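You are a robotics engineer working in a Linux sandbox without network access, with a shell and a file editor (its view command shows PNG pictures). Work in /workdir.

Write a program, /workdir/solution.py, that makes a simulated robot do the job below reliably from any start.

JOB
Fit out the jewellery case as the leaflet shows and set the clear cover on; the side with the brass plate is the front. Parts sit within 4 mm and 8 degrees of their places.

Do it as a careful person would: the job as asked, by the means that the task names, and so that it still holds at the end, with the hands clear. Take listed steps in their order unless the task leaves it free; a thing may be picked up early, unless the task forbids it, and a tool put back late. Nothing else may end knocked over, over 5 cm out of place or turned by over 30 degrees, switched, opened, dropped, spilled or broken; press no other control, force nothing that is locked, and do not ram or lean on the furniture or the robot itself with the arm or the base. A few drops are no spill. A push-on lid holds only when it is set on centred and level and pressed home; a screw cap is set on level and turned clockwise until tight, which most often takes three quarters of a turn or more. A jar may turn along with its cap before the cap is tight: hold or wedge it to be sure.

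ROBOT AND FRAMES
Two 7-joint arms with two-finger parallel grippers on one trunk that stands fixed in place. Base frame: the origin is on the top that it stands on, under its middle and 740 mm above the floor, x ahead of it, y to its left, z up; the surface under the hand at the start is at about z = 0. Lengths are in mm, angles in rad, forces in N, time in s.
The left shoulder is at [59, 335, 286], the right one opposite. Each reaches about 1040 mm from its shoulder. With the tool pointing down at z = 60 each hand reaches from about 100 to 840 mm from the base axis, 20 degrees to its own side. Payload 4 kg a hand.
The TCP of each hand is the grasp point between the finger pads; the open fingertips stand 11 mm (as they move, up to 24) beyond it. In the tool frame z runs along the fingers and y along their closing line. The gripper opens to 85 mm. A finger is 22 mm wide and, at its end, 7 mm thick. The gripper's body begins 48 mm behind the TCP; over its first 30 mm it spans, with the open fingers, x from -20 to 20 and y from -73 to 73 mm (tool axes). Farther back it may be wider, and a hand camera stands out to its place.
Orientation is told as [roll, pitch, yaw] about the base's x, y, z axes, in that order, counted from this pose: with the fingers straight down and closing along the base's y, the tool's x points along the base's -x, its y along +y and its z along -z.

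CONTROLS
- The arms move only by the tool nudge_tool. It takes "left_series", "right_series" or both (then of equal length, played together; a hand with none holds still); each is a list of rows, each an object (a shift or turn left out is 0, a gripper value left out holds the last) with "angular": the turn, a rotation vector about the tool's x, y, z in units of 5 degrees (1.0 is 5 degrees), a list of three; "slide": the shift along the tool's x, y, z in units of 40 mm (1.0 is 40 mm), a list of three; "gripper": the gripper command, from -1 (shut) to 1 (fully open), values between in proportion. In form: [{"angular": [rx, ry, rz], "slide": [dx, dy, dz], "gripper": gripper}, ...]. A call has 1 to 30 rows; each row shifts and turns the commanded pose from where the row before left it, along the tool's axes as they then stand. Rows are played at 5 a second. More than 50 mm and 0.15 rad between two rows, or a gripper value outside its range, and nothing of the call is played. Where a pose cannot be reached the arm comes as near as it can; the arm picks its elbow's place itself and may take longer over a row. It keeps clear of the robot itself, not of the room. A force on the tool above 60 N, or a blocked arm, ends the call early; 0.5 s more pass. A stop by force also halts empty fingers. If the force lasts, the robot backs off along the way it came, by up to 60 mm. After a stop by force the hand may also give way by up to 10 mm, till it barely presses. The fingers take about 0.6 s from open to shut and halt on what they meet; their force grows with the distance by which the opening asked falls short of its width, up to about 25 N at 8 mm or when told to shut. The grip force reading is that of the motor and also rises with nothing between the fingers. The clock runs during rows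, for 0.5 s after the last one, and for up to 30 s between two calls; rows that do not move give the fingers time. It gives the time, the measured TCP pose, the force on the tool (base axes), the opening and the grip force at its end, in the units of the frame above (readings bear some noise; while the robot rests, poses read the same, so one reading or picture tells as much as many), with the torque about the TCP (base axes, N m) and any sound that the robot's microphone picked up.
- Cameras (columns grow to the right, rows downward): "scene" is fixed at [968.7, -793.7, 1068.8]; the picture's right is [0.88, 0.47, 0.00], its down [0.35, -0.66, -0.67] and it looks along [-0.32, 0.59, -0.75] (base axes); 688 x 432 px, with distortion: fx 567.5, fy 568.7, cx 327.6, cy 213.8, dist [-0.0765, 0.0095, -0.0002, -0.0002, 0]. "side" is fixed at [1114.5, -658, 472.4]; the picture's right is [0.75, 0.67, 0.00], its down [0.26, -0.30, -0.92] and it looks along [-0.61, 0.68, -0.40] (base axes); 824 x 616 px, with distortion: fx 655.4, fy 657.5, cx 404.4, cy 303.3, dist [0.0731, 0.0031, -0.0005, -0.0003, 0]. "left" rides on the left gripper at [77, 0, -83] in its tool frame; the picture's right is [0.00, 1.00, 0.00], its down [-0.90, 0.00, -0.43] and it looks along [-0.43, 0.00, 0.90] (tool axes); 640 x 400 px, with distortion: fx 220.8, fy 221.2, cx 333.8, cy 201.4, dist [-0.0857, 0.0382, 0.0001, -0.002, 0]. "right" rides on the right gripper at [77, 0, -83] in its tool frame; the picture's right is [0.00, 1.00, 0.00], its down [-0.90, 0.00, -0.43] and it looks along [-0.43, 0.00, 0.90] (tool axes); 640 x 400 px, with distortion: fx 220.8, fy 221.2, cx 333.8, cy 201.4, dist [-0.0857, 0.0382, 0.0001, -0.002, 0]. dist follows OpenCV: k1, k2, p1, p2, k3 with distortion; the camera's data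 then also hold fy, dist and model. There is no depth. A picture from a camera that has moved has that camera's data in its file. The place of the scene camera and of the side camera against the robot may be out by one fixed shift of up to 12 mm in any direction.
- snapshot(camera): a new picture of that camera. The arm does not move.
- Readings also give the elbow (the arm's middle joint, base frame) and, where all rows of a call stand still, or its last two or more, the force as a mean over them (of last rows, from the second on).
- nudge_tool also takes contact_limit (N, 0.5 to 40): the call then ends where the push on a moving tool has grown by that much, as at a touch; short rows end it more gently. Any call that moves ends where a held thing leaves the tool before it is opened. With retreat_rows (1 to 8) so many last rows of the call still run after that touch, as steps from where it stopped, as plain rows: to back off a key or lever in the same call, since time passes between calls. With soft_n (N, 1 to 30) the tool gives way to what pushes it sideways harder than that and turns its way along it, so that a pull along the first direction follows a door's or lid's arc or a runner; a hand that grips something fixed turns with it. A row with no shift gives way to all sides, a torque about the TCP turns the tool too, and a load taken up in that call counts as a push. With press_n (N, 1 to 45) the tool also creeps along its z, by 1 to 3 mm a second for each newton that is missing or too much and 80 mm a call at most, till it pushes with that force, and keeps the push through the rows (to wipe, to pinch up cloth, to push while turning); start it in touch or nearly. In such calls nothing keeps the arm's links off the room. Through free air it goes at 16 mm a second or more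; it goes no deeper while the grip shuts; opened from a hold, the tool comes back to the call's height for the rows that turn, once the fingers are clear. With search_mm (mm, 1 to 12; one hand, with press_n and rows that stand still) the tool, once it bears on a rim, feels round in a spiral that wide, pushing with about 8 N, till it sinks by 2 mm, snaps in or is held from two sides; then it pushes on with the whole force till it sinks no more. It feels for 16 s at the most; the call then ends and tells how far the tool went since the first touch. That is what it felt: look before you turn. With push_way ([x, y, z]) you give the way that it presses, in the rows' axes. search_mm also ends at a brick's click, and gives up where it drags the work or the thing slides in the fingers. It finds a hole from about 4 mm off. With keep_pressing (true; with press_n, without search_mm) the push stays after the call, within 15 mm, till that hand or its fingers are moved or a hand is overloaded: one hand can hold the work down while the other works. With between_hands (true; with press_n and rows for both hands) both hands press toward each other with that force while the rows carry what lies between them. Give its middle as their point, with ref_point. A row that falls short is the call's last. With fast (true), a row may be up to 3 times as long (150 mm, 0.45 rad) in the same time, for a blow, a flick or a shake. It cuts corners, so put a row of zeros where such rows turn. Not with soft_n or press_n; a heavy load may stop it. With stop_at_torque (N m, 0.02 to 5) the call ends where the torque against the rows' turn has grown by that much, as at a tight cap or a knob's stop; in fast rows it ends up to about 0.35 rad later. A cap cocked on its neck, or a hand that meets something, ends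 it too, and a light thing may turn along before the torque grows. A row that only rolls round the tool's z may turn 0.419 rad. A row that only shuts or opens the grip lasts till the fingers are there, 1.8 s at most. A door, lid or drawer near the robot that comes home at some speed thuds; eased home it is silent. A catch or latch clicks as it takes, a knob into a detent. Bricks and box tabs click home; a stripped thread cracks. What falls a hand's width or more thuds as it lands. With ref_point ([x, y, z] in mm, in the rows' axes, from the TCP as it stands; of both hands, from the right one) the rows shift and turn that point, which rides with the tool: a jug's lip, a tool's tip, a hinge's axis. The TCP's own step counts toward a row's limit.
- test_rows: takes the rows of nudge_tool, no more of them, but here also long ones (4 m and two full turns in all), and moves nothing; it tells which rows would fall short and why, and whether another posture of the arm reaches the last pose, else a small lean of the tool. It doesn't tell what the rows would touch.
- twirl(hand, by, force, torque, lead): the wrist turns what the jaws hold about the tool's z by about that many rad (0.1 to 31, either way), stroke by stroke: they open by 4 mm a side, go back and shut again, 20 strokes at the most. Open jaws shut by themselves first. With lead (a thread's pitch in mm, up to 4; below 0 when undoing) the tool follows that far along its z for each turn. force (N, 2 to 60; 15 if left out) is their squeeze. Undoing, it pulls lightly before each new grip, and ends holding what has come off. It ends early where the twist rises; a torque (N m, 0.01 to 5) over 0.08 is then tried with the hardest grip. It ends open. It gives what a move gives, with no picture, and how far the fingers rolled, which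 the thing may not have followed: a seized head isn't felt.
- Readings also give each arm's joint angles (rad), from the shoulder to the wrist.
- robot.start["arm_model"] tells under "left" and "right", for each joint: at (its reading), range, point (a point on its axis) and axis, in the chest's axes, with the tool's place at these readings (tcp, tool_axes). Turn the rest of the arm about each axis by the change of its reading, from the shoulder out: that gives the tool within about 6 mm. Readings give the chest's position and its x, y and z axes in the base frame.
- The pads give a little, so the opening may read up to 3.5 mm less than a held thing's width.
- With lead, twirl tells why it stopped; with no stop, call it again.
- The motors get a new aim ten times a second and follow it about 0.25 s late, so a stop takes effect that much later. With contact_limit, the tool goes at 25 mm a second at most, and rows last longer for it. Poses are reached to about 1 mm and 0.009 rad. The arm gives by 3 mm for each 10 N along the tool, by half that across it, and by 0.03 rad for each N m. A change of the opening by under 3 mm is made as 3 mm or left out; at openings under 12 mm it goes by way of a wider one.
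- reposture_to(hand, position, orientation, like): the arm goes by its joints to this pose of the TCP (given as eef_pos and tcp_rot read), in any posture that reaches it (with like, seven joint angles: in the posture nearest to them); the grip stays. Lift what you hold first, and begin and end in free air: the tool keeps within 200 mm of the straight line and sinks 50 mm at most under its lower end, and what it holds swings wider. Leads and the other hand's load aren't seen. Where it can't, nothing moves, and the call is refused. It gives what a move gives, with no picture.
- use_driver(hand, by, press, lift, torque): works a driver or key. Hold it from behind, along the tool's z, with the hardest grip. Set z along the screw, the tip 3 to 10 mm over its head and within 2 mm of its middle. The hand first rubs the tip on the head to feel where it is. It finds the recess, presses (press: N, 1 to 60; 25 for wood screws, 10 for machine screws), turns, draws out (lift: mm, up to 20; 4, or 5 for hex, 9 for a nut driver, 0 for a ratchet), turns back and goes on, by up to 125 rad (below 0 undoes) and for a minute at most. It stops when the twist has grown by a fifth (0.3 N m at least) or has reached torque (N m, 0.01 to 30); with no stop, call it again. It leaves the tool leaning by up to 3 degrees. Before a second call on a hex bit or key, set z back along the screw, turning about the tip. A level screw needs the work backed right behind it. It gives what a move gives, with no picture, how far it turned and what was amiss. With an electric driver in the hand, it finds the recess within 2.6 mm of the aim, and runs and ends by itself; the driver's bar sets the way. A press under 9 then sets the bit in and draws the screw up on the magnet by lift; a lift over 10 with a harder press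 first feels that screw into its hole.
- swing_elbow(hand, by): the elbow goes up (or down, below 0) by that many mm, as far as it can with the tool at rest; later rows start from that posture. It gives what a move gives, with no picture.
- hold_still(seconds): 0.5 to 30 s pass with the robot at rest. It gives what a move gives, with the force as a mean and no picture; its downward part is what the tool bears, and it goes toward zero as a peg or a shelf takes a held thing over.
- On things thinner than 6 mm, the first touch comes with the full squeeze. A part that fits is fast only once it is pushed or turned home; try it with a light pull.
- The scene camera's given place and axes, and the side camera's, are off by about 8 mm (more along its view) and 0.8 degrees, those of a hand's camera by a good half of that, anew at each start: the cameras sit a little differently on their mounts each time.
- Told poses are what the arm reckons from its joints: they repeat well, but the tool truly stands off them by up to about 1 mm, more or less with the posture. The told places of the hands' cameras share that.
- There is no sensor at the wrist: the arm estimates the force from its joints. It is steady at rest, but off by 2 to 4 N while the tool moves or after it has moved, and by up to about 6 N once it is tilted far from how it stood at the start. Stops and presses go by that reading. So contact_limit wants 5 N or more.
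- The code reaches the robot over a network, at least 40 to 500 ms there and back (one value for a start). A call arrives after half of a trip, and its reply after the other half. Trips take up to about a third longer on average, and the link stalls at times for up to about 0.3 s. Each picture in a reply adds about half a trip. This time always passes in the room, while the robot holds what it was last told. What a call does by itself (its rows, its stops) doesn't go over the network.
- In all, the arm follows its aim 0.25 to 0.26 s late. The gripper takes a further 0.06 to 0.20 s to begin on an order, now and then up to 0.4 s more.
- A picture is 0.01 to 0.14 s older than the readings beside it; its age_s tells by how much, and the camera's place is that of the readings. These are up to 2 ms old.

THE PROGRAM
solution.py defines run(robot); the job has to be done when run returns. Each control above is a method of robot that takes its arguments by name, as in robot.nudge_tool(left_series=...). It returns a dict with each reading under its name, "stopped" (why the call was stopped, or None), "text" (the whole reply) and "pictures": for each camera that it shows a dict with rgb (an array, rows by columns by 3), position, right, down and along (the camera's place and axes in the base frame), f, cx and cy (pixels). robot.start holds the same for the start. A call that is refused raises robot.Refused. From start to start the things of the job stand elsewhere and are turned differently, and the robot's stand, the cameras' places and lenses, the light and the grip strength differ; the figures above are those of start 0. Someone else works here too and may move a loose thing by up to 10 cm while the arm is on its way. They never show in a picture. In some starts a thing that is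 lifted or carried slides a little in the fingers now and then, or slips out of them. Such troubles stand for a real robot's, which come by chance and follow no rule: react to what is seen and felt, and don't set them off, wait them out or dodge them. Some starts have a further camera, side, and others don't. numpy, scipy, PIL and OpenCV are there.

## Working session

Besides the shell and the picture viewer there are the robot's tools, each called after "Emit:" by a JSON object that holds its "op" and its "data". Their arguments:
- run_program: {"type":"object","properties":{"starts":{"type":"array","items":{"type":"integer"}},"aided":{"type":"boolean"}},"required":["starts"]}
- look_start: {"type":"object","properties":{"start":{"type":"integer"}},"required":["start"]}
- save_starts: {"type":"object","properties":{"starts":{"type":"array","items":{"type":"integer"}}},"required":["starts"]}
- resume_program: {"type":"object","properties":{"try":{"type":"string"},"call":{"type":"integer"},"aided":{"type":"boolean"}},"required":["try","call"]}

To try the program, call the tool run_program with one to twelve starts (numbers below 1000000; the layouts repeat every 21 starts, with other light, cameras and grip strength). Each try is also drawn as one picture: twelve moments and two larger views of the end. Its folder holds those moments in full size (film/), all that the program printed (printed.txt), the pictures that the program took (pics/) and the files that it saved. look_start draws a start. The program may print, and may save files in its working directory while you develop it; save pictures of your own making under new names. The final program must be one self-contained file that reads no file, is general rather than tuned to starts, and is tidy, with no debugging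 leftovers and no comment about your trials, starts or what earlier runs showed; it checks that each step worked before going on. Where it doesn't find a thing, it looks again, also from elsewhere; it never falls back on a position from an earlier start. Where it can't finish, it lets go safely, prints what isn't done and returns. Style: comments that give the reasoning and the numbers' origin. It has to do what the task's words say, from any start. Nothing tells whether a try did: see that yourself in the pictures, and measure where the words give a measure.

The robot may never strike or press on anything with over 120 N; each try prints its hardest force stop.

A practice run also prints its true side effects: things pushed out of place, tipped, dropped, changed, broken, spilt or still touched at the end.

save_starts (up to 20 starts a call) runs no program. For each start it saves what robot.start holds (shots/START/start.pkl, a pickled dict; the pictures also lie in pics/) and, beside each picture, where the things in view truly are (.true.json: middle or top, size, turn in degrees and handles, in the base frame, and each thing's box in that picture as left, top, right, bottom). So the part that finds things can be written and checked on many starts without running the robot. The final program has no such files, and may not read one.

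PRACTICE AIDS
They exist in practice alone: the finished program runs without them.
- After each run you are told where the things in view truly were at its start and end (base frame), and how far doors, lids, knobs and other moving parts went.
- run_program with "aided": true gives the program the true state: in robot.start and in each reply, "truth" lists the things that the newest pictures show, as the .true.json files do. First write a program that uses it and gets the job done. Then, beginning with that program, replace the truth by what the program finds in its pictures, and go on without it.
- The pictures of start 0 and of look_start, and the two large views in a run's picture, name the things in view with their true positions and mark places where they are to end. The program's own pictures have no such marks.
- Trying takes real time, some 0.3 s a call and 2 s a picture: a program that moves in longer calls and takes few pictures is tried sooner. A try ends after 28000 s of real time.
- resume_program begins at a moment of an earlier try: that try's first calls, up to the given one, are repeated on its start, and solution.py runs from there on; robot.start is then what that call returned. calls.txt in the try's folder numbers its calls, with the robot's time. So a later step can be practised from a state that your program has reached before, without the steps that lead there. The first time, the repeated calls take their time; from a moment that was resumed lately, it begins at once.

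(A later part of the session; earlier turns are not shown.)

View /workdir/v/a.png

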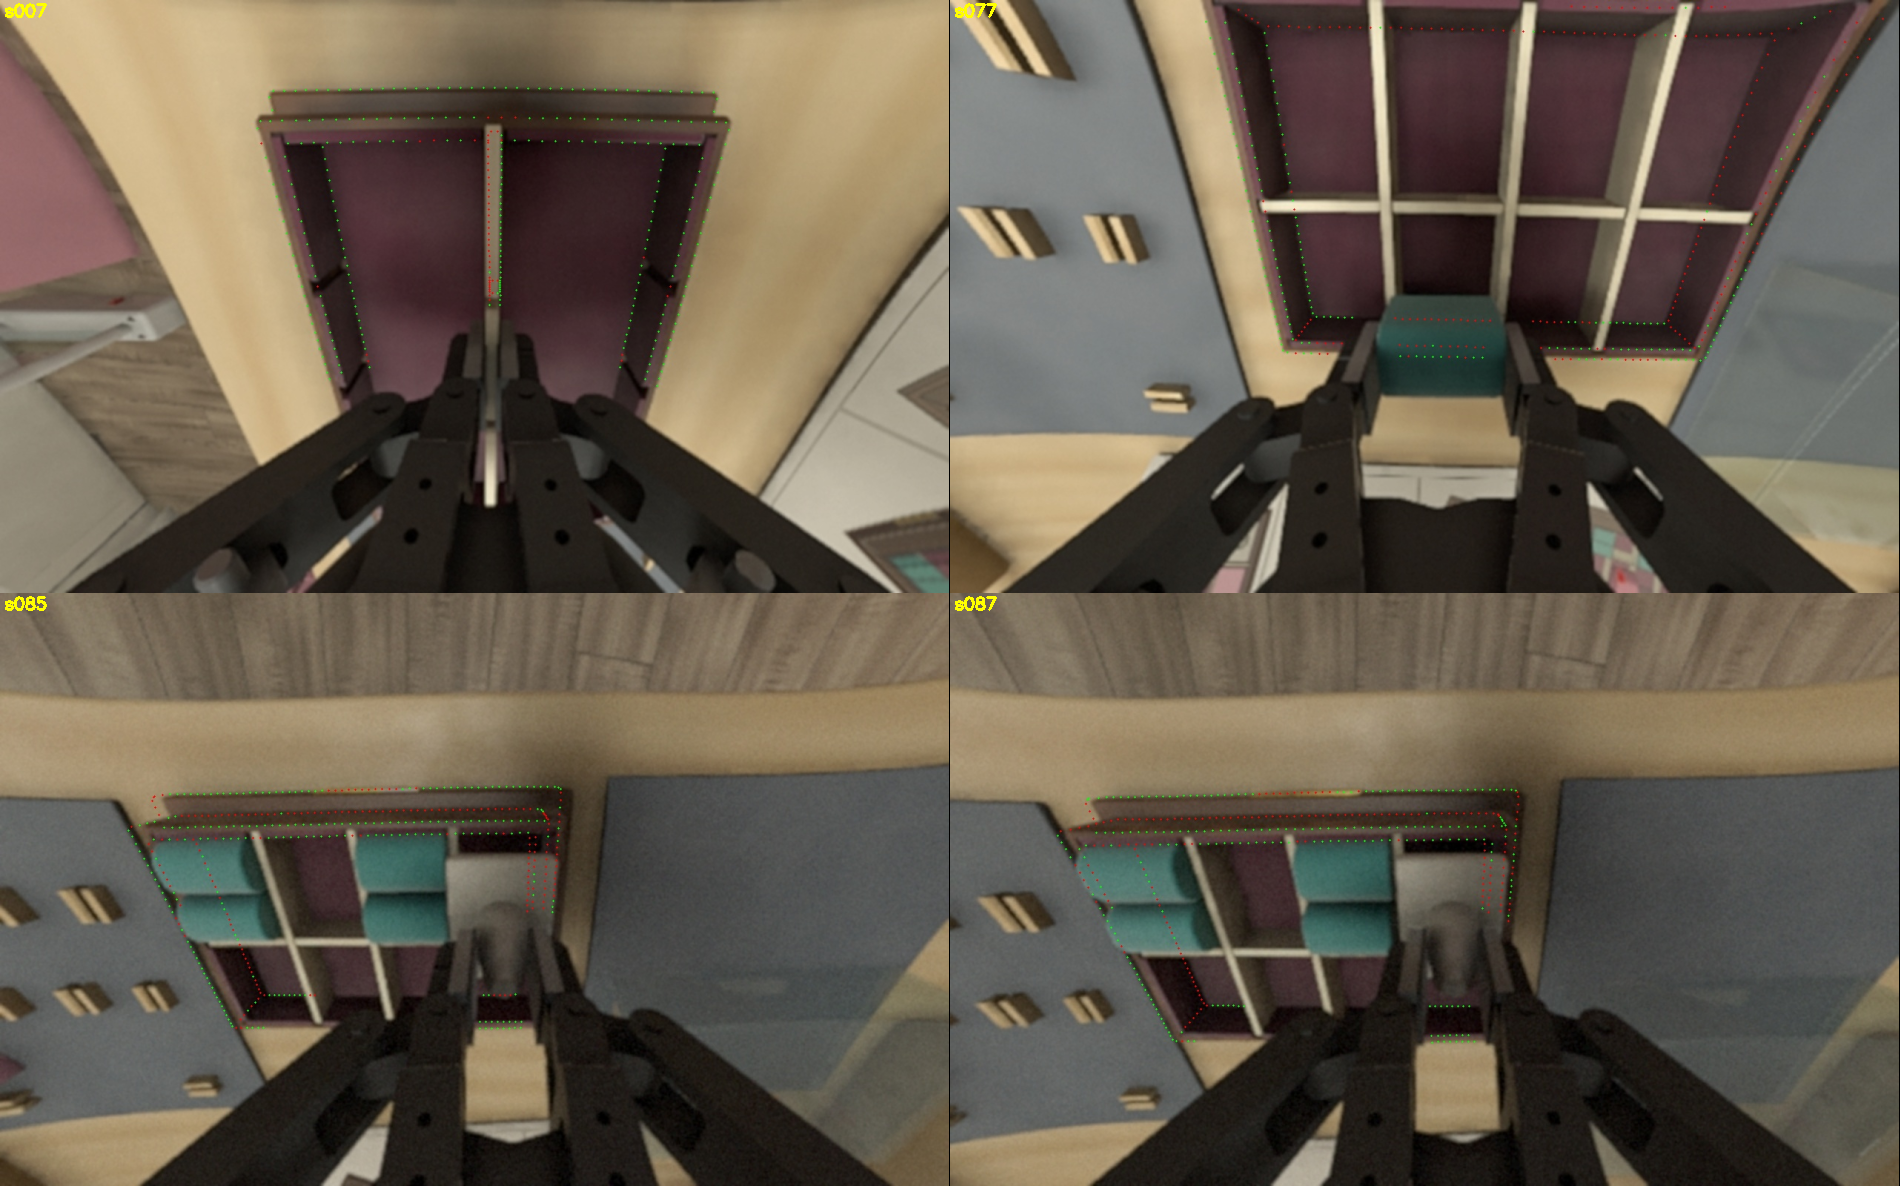

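```bash
cd /workdir; sed -n '545,556p' runs/019_start59/calls.txt | cut -c1-400; cd dev; python3 t34.py 019_start28 019_start26 019_start59 | grep -E "divider" | awk '{k=$1" "$2; if(k!=p){n=0}; p=k; n++; if(n<=1)print}' | cut -c5-100
```

```text
545 750.9 s snapshot
546 752.5 s nudge_tool
547 753.4 s nudge_tool
548 753.5 s snapshot
549 754.6 s nudge_tool
550 755.4 s nudge_tool
551 756.3 s nudge_tool
552 758.2 s nudge_tool
553 759.0 s nudge_tool
554 760.4 s nudge_tool
555 763.8 s nudge_tool
556 765.4 s nudge_tool
start28 19 20 long divider true [-1.  0.  0.] tilt 0 dl 0 | s0 0.85 s 1.00 [ 0.1 -0.3 -0. ] | 0.
start28 34 35 long divider true [-1.  0.  0.] tilt 0 dl 0 | s0 0.98 s 1.00 [ 0.1 -0.   0. ] | 0.
start28 49 50 long divider true [-1. -0.  0.] tilt 0 dl 0 | s0 1.00 s 1.00 [ 0.  -0.1 -0. ] | 0.
start28 64 65 long divider true [-1. -0.  1.] tilt 0 dl 0 | s0 0.97 s 1.00 [ 0.  -0.1 -0. ] | 0.
start28 79 80 long divider true [-1.  1.  0.] tilt 1 dl 1 | s0 0.97 s 1.00 [ 0.1  0.2 -0. ] | 0.
start28 94 95 long divider true [-0. -0. -0.] tilt 0 dl 0 | s0 0.95 s 1.00 [ 0.1 -0.2  0. ] | 0.
start28 103 104 short divider true [ 0. -1. -0.] tilt 0 dl 0 | s0 0.97 s 0.97 [ 0.2 -0.  -0. ] |
start28 112 113 short divider true [ 0.  0. -0.] tilt 0 dl 0 | s0 0.97 s 1.00 [ 1.6  0.  -0. ] |
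start28 121 122 short divider true [-0. -0. -1.] tilt 0 dl 0 | s0 0.99 s 0.97 [ 0.2 -0.  -0. ] |
start26 19 20 long divider true [ 1.  0. -1.] tilt 0 dl 0 | s0 0.96 s 0.96 [ 1.2  0.  -0. ] | 0.
start26 28 29 short divider true [-0. -0. -0.] tilt 1 dl 0 | s0 1.00 s 0.97 [-0.  0. -0.] | 0.92
start26 37 38 short divider true [-0. -0.  0.] tilt 1 dl 0 | s0 1.00 s 0.97 [ 1.7  0.1 -0. ] | 0
start26 46 47 short divider true [-0.  0.  0.] tilt 1 dl 0 | s0 1.00 s 1.00 [-0.2  0.  -0. ] | 1
start59 19 20 long divider true [0. 0. 1.] tilt 2 dl 0 | s0 0.92 s 0.99 [ 0.2 -0.2 -0. ] | 1.00 
start59 28 29 short divider true [ 1.  0. -0.] tilt 0 dl 0 | s0 0.99 s 1.00 [ 0.2 -0.  -0. ] | 0
start59 49 50 short divider true [ 0.  0. -0.] tilt 0 dl 0 | s0 0.98 s 1.00 [0.3 0.  0. ] | 1.00
start59 64 65 short divider true [-0.  1. -0.] tilt 0 dl 0 | s0 0.95 s 1.00 [0.1 0.  0. ] | 1.00
start59 73 74 short divider true [1. 0. 3.] tilt 3 dl 0 | s0 0.97 s 0.93 [ 0.2 -0.3  0. ] | 0.97
```

```bash
cd /workdir; ls; ls dev; wc -l dev/p*_*.py solution.py; ls runs | tail -30
```

```text
dev
dev_v1
dev_v2
dev_v3
pics
runs
shots
solution.py
start0
v
__pycache__
brief.sh
build.py
cal_004_start0.npy
cal_005_start21.npy
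cam.py
collect.py
collect2.py
ctx.sh
devhooks.py
dv.py
ed.py
extra.py
extra_drop.py
fit0.py
leaf.py
mlib.py
mont.py
p1_base.py
p2_parts.py
p3_see.py
p4_find.py
p5_arm.py
p6_grips.py
p7_job.py
show.py
t1.py
t10.py
t11.py
t12.py
t13.py
t14.py
t15.py
t16.py
t17.py
t18.py
t19.py
t2.py
t20.py
t21.py
t22.py
t23.py
t24.py
t25.py
t26.py
t27.py
t28.py
t29.py
t3.py
t30.py
t31.py
t32.py
t33.py
t34.py
t35.py
t4.py
t5.py
t6.py
t7.py
t8.py
t9.py
truth.py
   224 dev/p1_base.py
    35 dev/p2_parts.py
   217 dev/p3_see.py
   253 dev/p4_find.py
   149 dev/p5_arm.py
   108 dev/p6_grips.py
   636 dev/p7_job.py
  1683 solution.py
  3305 total
015_start30
015_start33
015_start40
016_start44
016_start45
016_start46
016_start48
016_start49
016_start50
016_start51
016_start53
016_start54
016_start56
016_start59
016_start62
017_start22
017_start26
017_start28
017_start33
017_start44
017_start59
018_start22
019_start22
019_start26
019_start28
019_start3
019_start33
019_start44
019_start53
019_start59
```

```bash
cd /workdir; cat dev/p1_base.py dev/p2_parts.py dev/p3_see.py
```

```text
"""Fits out the jewellery case as its leaflet shows and sets the clear cover on.

Everything is measured with the hands' cameras, by fitting the outlines of known shapes to the
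pictures. Lengths are in mm and angles in rad; a pose is a 4 x 4 matrix in the base frame.
"""
import collections
import functools
import itertools
import math

import cv2
import numpy as np
from scipy.spatial import ConvexHull
from scipy.spatial.transform import Rotation

DEG = math.pi / 180
DOWN = np.diag([-1.0, 1.0, -1.0])  # the tool's axes at roll = pitch = yaw = 0
CAMERA = np.array([77.0, 0.0, -83.0])  # where a hand's camera sits, in the tool's frame
inv = np.linalg.inv
norm = np.linalg.norm


# ------------------------------------------------------------------------------------ poses

def pose(place=(0, 0, 0), axes=np.eye(3)):
    T = np.eye(4)
    T[:3, :3], T[:3, 3] = axes, place
    return T


def shift(x=0.0, y=0.0, z=0.0):
    return pose((x, y, z))


def turn(x=0.0, y=0.0, z=0.0):
    """The turn by a rotation vector, as a pose."""
    return pose(axes=Rotation.from_rotvec((x, y, z)).as_matrix())


def apply(T, points):
    return np.asarray(points, float) @ T[:3, :3].T + T[:3, 3]


def rotvec(T):
    return Rotation.from_matrix(T[:3, :3]).as_rotvec()


def heading(v):
    return math.atan2(v[1], v[0])


def lean(T):
    """How far a pose's z is from upright."""
    return math.acos(np.clip(T[2, 2], -1, 1))


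def pointing_down(place, yaw, tilt=0.0):
    """A tool pose; a tilt above 0 swings the fingers toward the side that the camera is on."""
    return shift(*place) @ turn(z=yaw) @ pose(axes=DOWN) @ turn(y=tilt)


def unit(v):
    return v / np.maximum(norm(v, axis=-1, keepdims=True), 1e-9)


def ramp(value, low, high):
    return np.clip((value - low) / (high - low), 0, 1)


# ----------------------------------------------------------------------------------- shapes

class Solid:
    """The convex hull of some points."""

    def __init__(self, points):
        self.points = np.array(points, float)
        self.hull = ConvexHull(self.points)
        self.planes = np.unique(self.hull.equations.round(6), axis=0)

    def edges(self):
        """Yields the two ends of each edge and the normals of the faces that meet there."""
        normals = self.hull.equations[:, :3]
        for i, (corners, others) in enumerate(zip(self.hull.simplices, self.hull.neighbors)):
            for k, j in enumerate(others):
                if j > i and normals[i] @ normals[j] < 0.9999:
                    yield *self.points[np.delete(corners, k)], normals[i], normals[j]

    def wire(self):
        """Points along the edges, 5 mm apart at most."""
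        return np.vstack([np.linspace(a, b, 2 + int(norm(b - a) / 5)) for a, b, _, _ in self.edges()])

    def distance(self, points):
        """Distance from the surface, below 0 inside; too small only off the corners."""
        return (points @ self.planes[:, :3].T + self.planes[:, 3]).max(axis=-1)

    def span(self, origin, rays):
        """Where origin + t * ray enters and leaves the solid; it misses where enters > leaves."""
        rate = rays @ self.planes[:, :3].T
        t = -(self.planes[:, :3] @ origin + self.planes[:, 3]) / np.where(rate == 0, 1e-12, rate)
        return np.where(rate < 0, t, -np.inf).max(axis=1), np.where(rate >= 0, t, np.inf).min(axis=1)


def box(xs, ys, zs):
    return Solid(list(itertools.product(xs, ys, zs)))


def lathe(*rings):
    """A solid of revolution about z, from (radius, z) pairs."""
    angles = np.arange(20) * math.pi / 10
    return Solid([(r * math.cos(a), r * math.sin(a), z) for r, z in rings for a in angles])


def loaf(length, width, height, radius):
    """A block round its middle with flat ends across x and the two upper long edges rounded."""
    arc = [(width / 2 - radius * (1 - math.cos(a)), height / 2 - radius * (1 - math.sin(a)))
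           for a in np.linspace(0, math.pi / 2, 7)]
    profile = arc + [(width / 2, -height / 2)]
    return Solid([(x, s * y, z) for x in (-length / 2, length / 2) for s in (-1, 1) for y, z in profile])


class Shape:
    """A rigid thing made of convex solids, with sample points along its edges."""

    def __init__(self, name, colour, solids, spacing=3.0):
        self.name, self.colour, self.solids = name, colour, solids
        self.corners = np.vstack([s.points for s in solids])
        self.low, self.high = self.corners.min(axis=0), self.corners.max(axis=0)
        self.middle, self.radius = (self.low + self.high) / 2, norm(self.high - self.low) / 2
        samples = []
        for solid in solids:
            for a, b, one, other in solid.edges():
                count = max(1, round(norm(b - a) / spacing))
                samples += [(a + (b - a) * (k + 0.5) / count, unit(b - a), one, other) for k in range(count)]
        points, _, one, other = samples = np.array(samples).transpose(1, 0, 2)
        # Of the four quarters round a real edge one is filled (a ridge) or three are (a nook).
        filled = sum(self.distance(points + 0.2 * (i * one + j * other)) < 0
                     for i in (-1, 1) for j in (-1, 1))
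        self.sharp = (one * other).sum(axis=1) < 0.7
        real = np.where(self.sharp, filled % 2 == 1, self.distance(points + 0.1 * (one + other)) > 0)
        self.points, self.along, self.one, self.other = samples[:, real]
        self.sharp = self.sharp[real]

    def distance(self, points):
        return np.min([s.distance(points) for s in self.solids], axis=0)

    def skin(self):
        """Points spread evenly over the surface, and the normals there, as long as each one's share of it."""
        corners = np.vstack([s.points[s.hull.simplices] for s in self.solids])
        normals = np.vstack([s.hull.equations[:, :3] for s in self.solids])
        areas = norm(np.cross(corners[:, 1] - corners[:, 0], corners[:, 2] - corners[:, 0]), axis=1) / 2
        which = np.searchsorted(np.cumsum(areas), np.linspace(0, areas.sum(), 300, endpoint=False))
        points = np.einsum("ij,ijk->ik", np.random.default_rng(0).dirichlet((1, 1, 1), 300), corners[which])
        outer = self.distance(points + 0.1 * normals[which]) > 0
        return points[outer], normals[which][outer] / outer.sum()

    def blocks(self, origin, points, reach=1.0):
        """Which sight lines from origin meet the shape before reach times the way to the points."""
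        met = np.zeros(len(points), bool)
        for solid in self.solids:
            enters, leaves = solid.span(origin, points - origin)
            met |= (enters < leaves - 1e-4) & (enters < reach) & (leaves > 0)
        return met

    def outline(self, origin, pixel):
        """The edge samples seen from origin, given the angle that a pixel takes up.

        Gives their indices, the way across each edge (outward on the contour), and which lie on
        the contour. Inner edges within 3.5 pixels of the contour would be taken for it.
        """
        rays = self.points - origin
        facing = (rays * self.one).sum(axis=1) < 0, (rays * self.other).sum(axis=1) < 0
        index = np.flatnonzero(np.where(self.sharp, facing[0] | facing[1], facing[0] != facing[1]))
        points, rays = self.points[index], rays[index]
        across = unit(np.cross(rays, self.along[index]))
        across *= np.where((across * (self.one + self.other)[index]).sum(axis=1) < 0, -1, 1)[:, None]
        step = across * pixel * norm(rays, axis=1, keepdims=True)
        contour = ~self.blocks(origin, points + 0.3 * step, np.inf)
        inner = self.blocks(origin, points + 3.5 * step, np.inf) & self.blocks(origin, points - 3.5 * step, np.inf)
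        keep = ~self.blocks(origin, points, 0.995) & (contour | inner & self.sharp[index])
        return index[keep], across[keep], contour[keep]


class Thing:
    """A shape at a pose."""

    def __init__(self, shape, T):
        self.shape, self.T = shape, T

    @property
    def middle(self):
        return apply(self.T, self.shape.middle)

    def distance(self, points):
        return self.shape.distance(apply(inv(self.T), points))

    def near_sight(self, origin, target, radius):
        """Whether it comes within radius of the straight line from origin to target."""
        way = target - origin
        along = np.clip((self.middle - origin) @ way / max(way @ way, 1e-9), 0, 1)
        return norm(origin + along * way - self.middle) < radius + self.shape.radius


def tip_reach(gap):
    """How far the fingertips stand beyond the TCP: they swing on 57 mm links, 11 mm when open."""
    return math.sqrt(57 ** 2 - (gap / 2 - 5.5) ** 2) - 32.4


def gripper(gap):
    """The gripper at an opening, in the tool frame, traced from the hand cameras' pictures."""
    tip, face = tip_reach(gap), gap / 2
    solids = [box((-38, 38), (-45, 45), (-170, -66)), box((-20, 20), (-45, 45), (-70, -48))]
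    for side in (-1, 1):
        def slices(*rows):
            return Solid([(x, side * y, z) for half, ys, z in rows for x in (-half, half) for y in ys])
        solids += [slices((11, (face, face + 7.5), tip), (11, (face, face + 7.5), tip - 38)),
                   slices((7, (face, face + 7.5), tip - 8), (7, (face, face + 15), tip - 38)),
                   slices((14, (face + 1, face + 15), tip - 37), (14, (face + 1, face + 33), tip - 47),
                          (14, (face + 1, face + 33), tip - 57)),
                   slices((20, (face + 1, face + 15), tip - 40), (20, (face + 1, face + 33), tip - 52),
                          (20, (6, 70), -80))]
    return solids


# The sizes of the kit were measured by fitting these shapes to close pictures from many sides.
# The case's frame lies under its middle, with x along its length and the brass plate toward -y.
PLINTH, RIM, FLOOR = 10.0, 38.0, 12.3
CASE = Shape("case", "dark", [
    box((-117, 117), (-82, 82), (0, PLINTH)), box((-100, 100), (-65, 65), (PLINTH, FLOOR)),
    *(box((-106.2, 106.2), (s * 65, s * 71.2), (PLINTH, RIM)) for s in (-1, 1)),
    *(box((s * 100, s * 106.2), (-65, 65), (PLINTH, RIM)) for s in (-1, 1))], spacing=4)
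LONG = Shape("long divider", "wood", [box((-102.5, 102.5), (-2, 2), (-12, 0)), *(
    box(xs, (-2, 2), (0, 12)) for xs in ((-102.5, -53.5), (-48.5, -2.5), (2.5, 48.5), (53.5, 102.5)))], spacing=2)
SHORT = Shape("short divider", "wood", [box((-67.5, 67.5), (-2, 2), (0.5, 12)), *(
    box(xs, (-2, 2), (-12, 0.5)) for xs in ((-67.5, -2.5), (2.5, 67.5)))], spacing=2)
ROLL = Shape("ring roll", "teal", [loaf(44.2, 30, 36.8, 13.5)], spacing=2)
PILLOW = Shape("watch pillow", "pink", [loaf(44.2, 59.8, 36.8, 14)], spacing=2)
CONE = Shape("ring cone", "white", [box((-22.3, 22.3), (-30, 30), (0, 6)),
                                    lathe((11.8, 6), (7.9, 41), (4.1, 46.5))], spacing=2)
KNOB = Shape("knob", "mauve", [lathe((7, 62.4), (11, 66.4), (11, 78), (7, 82))], spacing=2)
COVER = Shape("cover", "glass", [box((-111.7, 111.7), (-77, 77), (0, 55)), *KNOB.solids], spacing=3)
DIVIDERS = LONG, SHORT

# The leaflet's steps in their order: each part with its seat in the case's frame. Dividers at
# x = 0 and +-51 and at y = 0 leave cells of 47 x 63 mm inside the lining.
STEPS = [(LONG, shift(0, 0, FLOOR + 12)),
         *((SHORT, shift(x, 0, FLOOR + 12) @ turn(z=math.pi / 2)) for x in (0, -51, 51)),
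         *((ROLL, shift(x, y, FLOOR + 18.4)) for x in (-25.5, 76.5) for y in (-49.5, -18.3)),
         (CONE, shift(-76.5, -33.5, FLOOR)),
         *((PILLOW, shift(x, 33.5, FLOOR + 18.4)) for x in (-76.5, 25.5)),
         (COVER, shift(0, 0, FLOOR))]


@functools.lru_cache(None)
def case_with(dividers):
    """The case and its first so many dividers as one shape: their bright edges are the clearest."""
    solids = [Solid(apply(seat, solid.points)) for shape, seat in STEPS[:dividers] for solid in shape.solids]
    return Shape("case", "dark", CASE.solids + solids, spacing=4)

# ---------------------------------------------------------------------------------- pictures

class Eye:
    """What is known about one hand's camera at this start."""

    def __init__(self):
        self.fix = np.eye(4)  # from its told pose to its true one
        self.doubt = 7.0      # how far off it may still be
        self.table = None     # the table's colour as it sees it, for its white balance


class View:
    """One picture of a hand's camera, with the tool's pose and opening at the time."""

    def __init__(self, picture, eye, tool, gap):
        self.eye, self.tool, self.gap = eye, tool, gap
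        self.rgb = np.asarray(picture["rgb"], np.float32)
        axes = np.stack([picture["right"], picture["down"], picture["along"]], axis=1)
        self.told = pose(picture["position"], Rotation.from_matrix(axes).as_matrix())
        self.focal = np.array([picture["f"], picture.get("fy", picture["f"])])
        self.centre = np.array([picture["cx"], picture["cy"]])
        self.dist = picture.get("dist", (0, 0, 0, 0, 0))
        self.maps = {}
        if eye.table is None:
            eye.table = self.table_colour()

    @property
    def pose(self):
        return self.told @ self.eye.fix

    def pixels(self, local):
        """Where points given in the camera's frame show, by OpenCV's lens model."""
        k1, k2, p1, p2, k3 = self.dist
        x, y = np.moveaxis(np.clip(local[..., :2] / np.maximum(local[..., 2:], 1.0), -3, 3), -1, 0)
        r2 = x * x + y * y
        radial = 1 + r2 * (k1 + r2 * (k2 + r2 * k3))
        bent = (x * radial + 2 * p1 * x * y + p2 * (r2 + 2 * x * x),
                y * radial + p1 * (r2 + 2 * y * y) + 2 * p2 * x * y)
        return np.stack(bent, axis=-1) * self.focal + self.centre

    def project(self, points):
        return self.pixels(apply(inv(self.pose), points))

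    @staticmethod
    def read(image, pixels):
        """An image's values at pixels, interpolated; 0 outside."""
        flat = pixels.reshape(-1, 2).astype(np.float32)
        grid = np.resize(flat, (len(flat) // 1024 + 1, 1024, 2))  # remap takes only so many columns
        values = cv2.remap(image, grid, None, cv2.INTER_LINEAR).reshape(-1, *image.shape[2:])
        return values[:len(flat)].reshape(pixels.shape[:-1] + image.shape[2:])

    def silhouette(self, solids, T):
        """A picture that is 1 where solids at the pose T show."""
        mask = np.zeros(self.rgb.shape[:2], np.float32)
        for solid in solids:
            local = apply(inv(self.pose) @ T, solid.wire)
            pixels = self.pixels(local[local[:, 2] > 25]).clip(-900, 1500).astype(np.int32)
            if len(pixels):
                cv2.fillConvexPoly(mask, cv2.convexHull(pixels), 1)
        return mask

    def free(self, pixels):
        """Which pixels lie in the picture and clear of the hand's own fingers."""
        key = "free", self.eye.doubt
        if key not in self.maps:
            size = 2 * round(2.5 * self.eye.doubt) + 1  # a millimetre at the fingers is 2.5 pixels
            hidden = cv2.dilate(self.silhouette(gripper(self.gap), self.tool), np.ones((size, size)))
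            self.maps[key] = np.pad(1 - hidden[4:-4, 4:-4], 4)
        return self.read(self.maps[key], pixels) > 0.9

    def table_colour(self):
        """The median of the bright, warm pixels over the strip where the kit is laid out."""
        x, y = np.meshgrid(np.arange(330, 640, 6), np.arange(-450, 600, 6))
        pixels = self.project(np.stack([x, y, 0 * x], axis=-1).reshape(-1, 3))
        logs = np.log(self.read(self.rgb, pixels[self.free(pixels)]) + 6)
        warm = (logs[:, 0] - logs[:, 2] > 0.2) & (logs[:, 1] - logs[:, 2] > 0.1)
        bright = logs[:, 1] > np.percentile(logs[:, 1], 55)
        return np.median(logs[warm & bright] if (warm & bright).sum() > 50 else logs[bright], axis=0)

    def ratios(self):
        """Log ratios against the table's colour: red - green, blue - green, and green."""
        logs = np.log(cv2.GaussianBlur(self.rgb, (0, 0), 0.7) + 6) - self.eye.table
        red, blue, light = logs[..., 0] - logs[..., 1], logs[..., 2] - logs[..., 1], logs[..., 1]
        table = light[(abs(red) < 0.05) & (abs(blue) < 0.07) & (light > -0.5)]
        return red, blue, light - (np.percentile(table, 70) if len(table) > 3000 else 0)  # the exposure varies

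    def likeness(self, colour):
        """How much each pixel looks like a material, from 0 to 1.

        The ratios measure: rolls (-.7, .23, -.3), pillows (.18, .37, 0), the knob (.11, .31, -.5),
        the lining (.33, .42, -.9), boards (-.18, .31, -.6), the cone (-.12, .2, .15). A divider's
        upturned faces are cream (-.08, .12, .1); its upright ones are as tan as the table.
        """
        if colour not in self.maps:
            red, blue, light = self.ratios
            magenta = ramp(red, -0.02, 0.1) * ramp(blue, 0.14, 0.28)
            self.maps[colour] = {
                "teal": lambda: ramp(red + 0.6 * blue, -0.11, -0.28),
                "pink": lambda: magenta * (0.6 + 0.4 * ramp(light, -1.1, -0.4)),
                "light pink": lambda: magenta * ramp(light, -0.95, -0.5),
                "mauve": lambda: magenta,
                "pale": lambda: ramp(red, 0.1, 0.02) * ramp(red, -0.4, -0.3) * ramp(light, -1.3, -0.9),
                "dark": lambda: np.max([ramp(light, -0.1, -1.0), magenta, self.likeness("teal")], axis=0),
                "white": lambda: ramp(light, -0.5, -0.05) * ramp(blue, 0.06, 0.15) * ramp(red, 0.04, -0.03),
                "board": lambda: ramp(red, -0.05, -0.12) * ramp(red, -0.4, -0.3) * ramp(blue, 0.18, 0.26),
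                "tan": lambda: ramp(blue, 0.27, 0.15) * ramp(red, -0.25, -0.15) * ramp(light, -1.6, -1.1),
                "cream": lambda: (ramp(blue - red, 0.06, 0.14) * ramp(red, 0.03, -0.02) * ramp(light, -1.0, -0.7)
                                  * np.maximum(ramp(blue - red, 0.38, 0.28), ramp(light, -0.1, 0.1))),
                # A board's edge blurs to cream too, in a line that the opening removes.
                "wood": lambda: np.maximum(0.55 * self.likeness("tan"),
                                           cv2.morphologyEx(self.likeness("cream"), cv2.MORPH_OPEN, np.ones((3, 3)))),
            }[colour]().astype(np.float32)
        return self.maps[colour]


def find_edges(view, shape, T, reach, others=()):
    """Looks within reach pixels of the outline of shape at pose T for the picture's edges.

    A wide search takes only the contour, where the shape's material ends. A narrow one takes any
    change of colour, which places an edge without bias. others are things that may hide it.
    Gives, for all samples in sight: their indices, normals in the picture, offsets, and strengths.
    """
    camera = view.pose[:3, 3]
    index, across, contour = shape.outline(apply(inv(T), camera), 1 / view.focal[0])
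    points = shape.points[index]
    world = apply(T, points)
    pixels = view.project(world)
    tangent = view.project(apply(T, points + 0.1 * shape.along[index])) - pixels
    normal = unit(tangent[:, ::-1] * (1, -1))
    normal *= np.sign(((view.project(apply(T, points + 0.1 * across)) - pixels) * normal).sum(axis=1))[:, None]
    wide = reach > 3 and shape.colour != "glass"
    keep = view.free(pixels) & (contour | (not wide))
    for other in others:
        if other.shape is not COVER and other.near_sight(camera, apply(T, shape.middle), shape.radius):
            back = inv(other.T)
            for nudge in (-1.5, 1.5):
                beside = world + nudge * across @ T[:3, :3].T
                keep &= ~other.shape.blocks(apply(back, camera), apply(back, beside), 0.97)
    index, pixels, normal = index[keep], pixels[keep], normal[keep]

    steps = np.arange(-reach - 1.5, reach + 1.51, 0.5)
    lines = pixels[:, None] + steps[:, None] * normal[:, None]
    image = view.likeness(shape.colour) if wide else view.rgb
    sideways = normal[:, None, ::-1] * (1, -1)
    profile = sum(view.read(image, lines + k * sideways) for k in (-1.5, 0, 1.5)) / 3
    change = profile[:, 4:] - profile[:, :-4]  # over 2 pixels, about the width of the blur
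    strength = -60 * change if wide else norm(change, axis=-1)
    steps = steps[2:-2]
    peak = (strength[:, 1:-1] >= strength[:, :-2]) & (strength[:, 1:-1] >= strength[:, 2:])
    merit = peak * strength[:, 1:-1] * np.exp(-0.5 * (steps[1:-1] / reach) ** 2)
    best, rows = merit.argmax(axis=1) + 1, np.arange(len(index))
    before, top, after = (strength[rows, best + k] for k in (-1, 0, 1))
    offset = steps[best] + 0.25 * np.clip((before - after) / np.minimum(before - 2 * top + after, -1e-6), -2, 2)
    found = peak[rows, best - 1] & view.free(pixels + offset[:, None] * normal)
    return index, normal, offset, np.where(found, np.maximum(top, 0), 0)


# Spreads of a pose: three turns, three shifts. Hundreds of samples outweigh all but very small ones.
FREE = (0.3, 0.3, 0.5, 50, 50, 20)
FLAT = (0.0005, 0.0005, 0.5, 50, 50, 0.02)   # flat on something of known height
UPRIGHT = (0.002, 0.002, 0.5, 50, 50, 0.5)   # the same, with room for the arm's own error
MOUNT = (0.01, 0.01, 0.01, 4, 4, 8)          # a hand's camera: 0.5 degrees and 4 mm, more along its view


def fit(shape, views, T, spread, reaches=(10, 6, 4, 2.5, 2, 1.5), axes=np.eye(3), others=(), eye=None):
    """Moves the pose T till the shape's outline lies on the edges in the views.

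    spread tells how far it may go, about and along axes. With eye, that camera's place on its
    mount is fitted too. Gives the pose and the share of the outline that lies on an edge.
    """
    prior, support = T, 0.0
    stiffness = 1 / np.square(np.r_[spread, MOUNT if eye else [1e-6] * 6])
    for reach in reaches:
        matches = [(view, *find_edges(view, shape, T, reach, others)) for view in views]
        aims = [view.project(apply(T, shape.points[index])) + offset[:, None] * normal
                for view, index, normal, offset, _ in matches]
        for width in (reach, 0.5 * reach, 0.3 * reach):
            gone = np.zeros(12)
            gone[:6] = np.r_[rotvec(T @ inv(prior)) @ axes, (T - prior)[:3, 3] @ axes]
            if eye:
                gone[6:] = np.r_[rotvec(eye.fix), eye.fix[:3, 3]]
            matrix, pull, hits = np.diag(stiffness), -stiffness * gone, []
            for (view, index, normal, _, strength), aim in zip(matches, aims):
                world = apply(T, shape.points[index])
                local = apply(inv(view.pose), world)
                pixels = view.pixels(local)
                miss = ((aim - pixels) * normal).sum(axis=1)
                slope = np.stack([((view.pixels(local + step) - pixels) * normal).sum(axis=1) * 100
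                                  for step in np.eye(3) / 100], axis=1)
                outer = slope @ view.pose[:3, :3].T
                jacobian = np.hstack([np.cross(world - T[:3, 3], outer) @ axes, outer @ axes,
                                      -np.cross(local, slope), -slope])
                # Neighbouring samples err alike, so each counts as a 1 pixel measurement at best.
                weight = ramp(strength, 3, 20) / (1 + (miss / width) ** 2) ** 2
                matrix += jacobian.T @ (jacobian * weight[:, None])
                pull += jacobian.T @ (weight * miss)
                hits.append((strength > 5) & (abs(miss) < max(1.0, 0.3 * reach)))
            step = np.linalg.solve(matrix, pull)
            T = pose(T[:3, 3] + axes @ step[3:6], turn(*axes @ step[:3])[:3, :3] @ T[:3, :3])
            if eye:
                eye.fix = eye.fix @ shift(*step[9:]) @ turn(*step[6:9])
            hits = np.concatenate(hits)
            support = hits.sum() / max(len(hits), 25)
    return T, support


def least_support(shape, views, T, others=()):
    """The share of an outline that lies on edges, of its worse direction: low if a fit slid along the other."""
    hits, ways = [], []
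    for view in views:
        index, _, offset, strength = find_edges(view, shape, T, 1.5, others)
        hits.extend((strength > 10) & (abs(offset) < 1.2))
        ways.extend(np.argmax(abs(shape.along[index]), axis=1))
    hits, ways = np.array(hits), np.array(ways)
    return min((hits[ways == k].mean() for k in (0, 1) if (ways == k).sum() >= 15), default=0.0)
```

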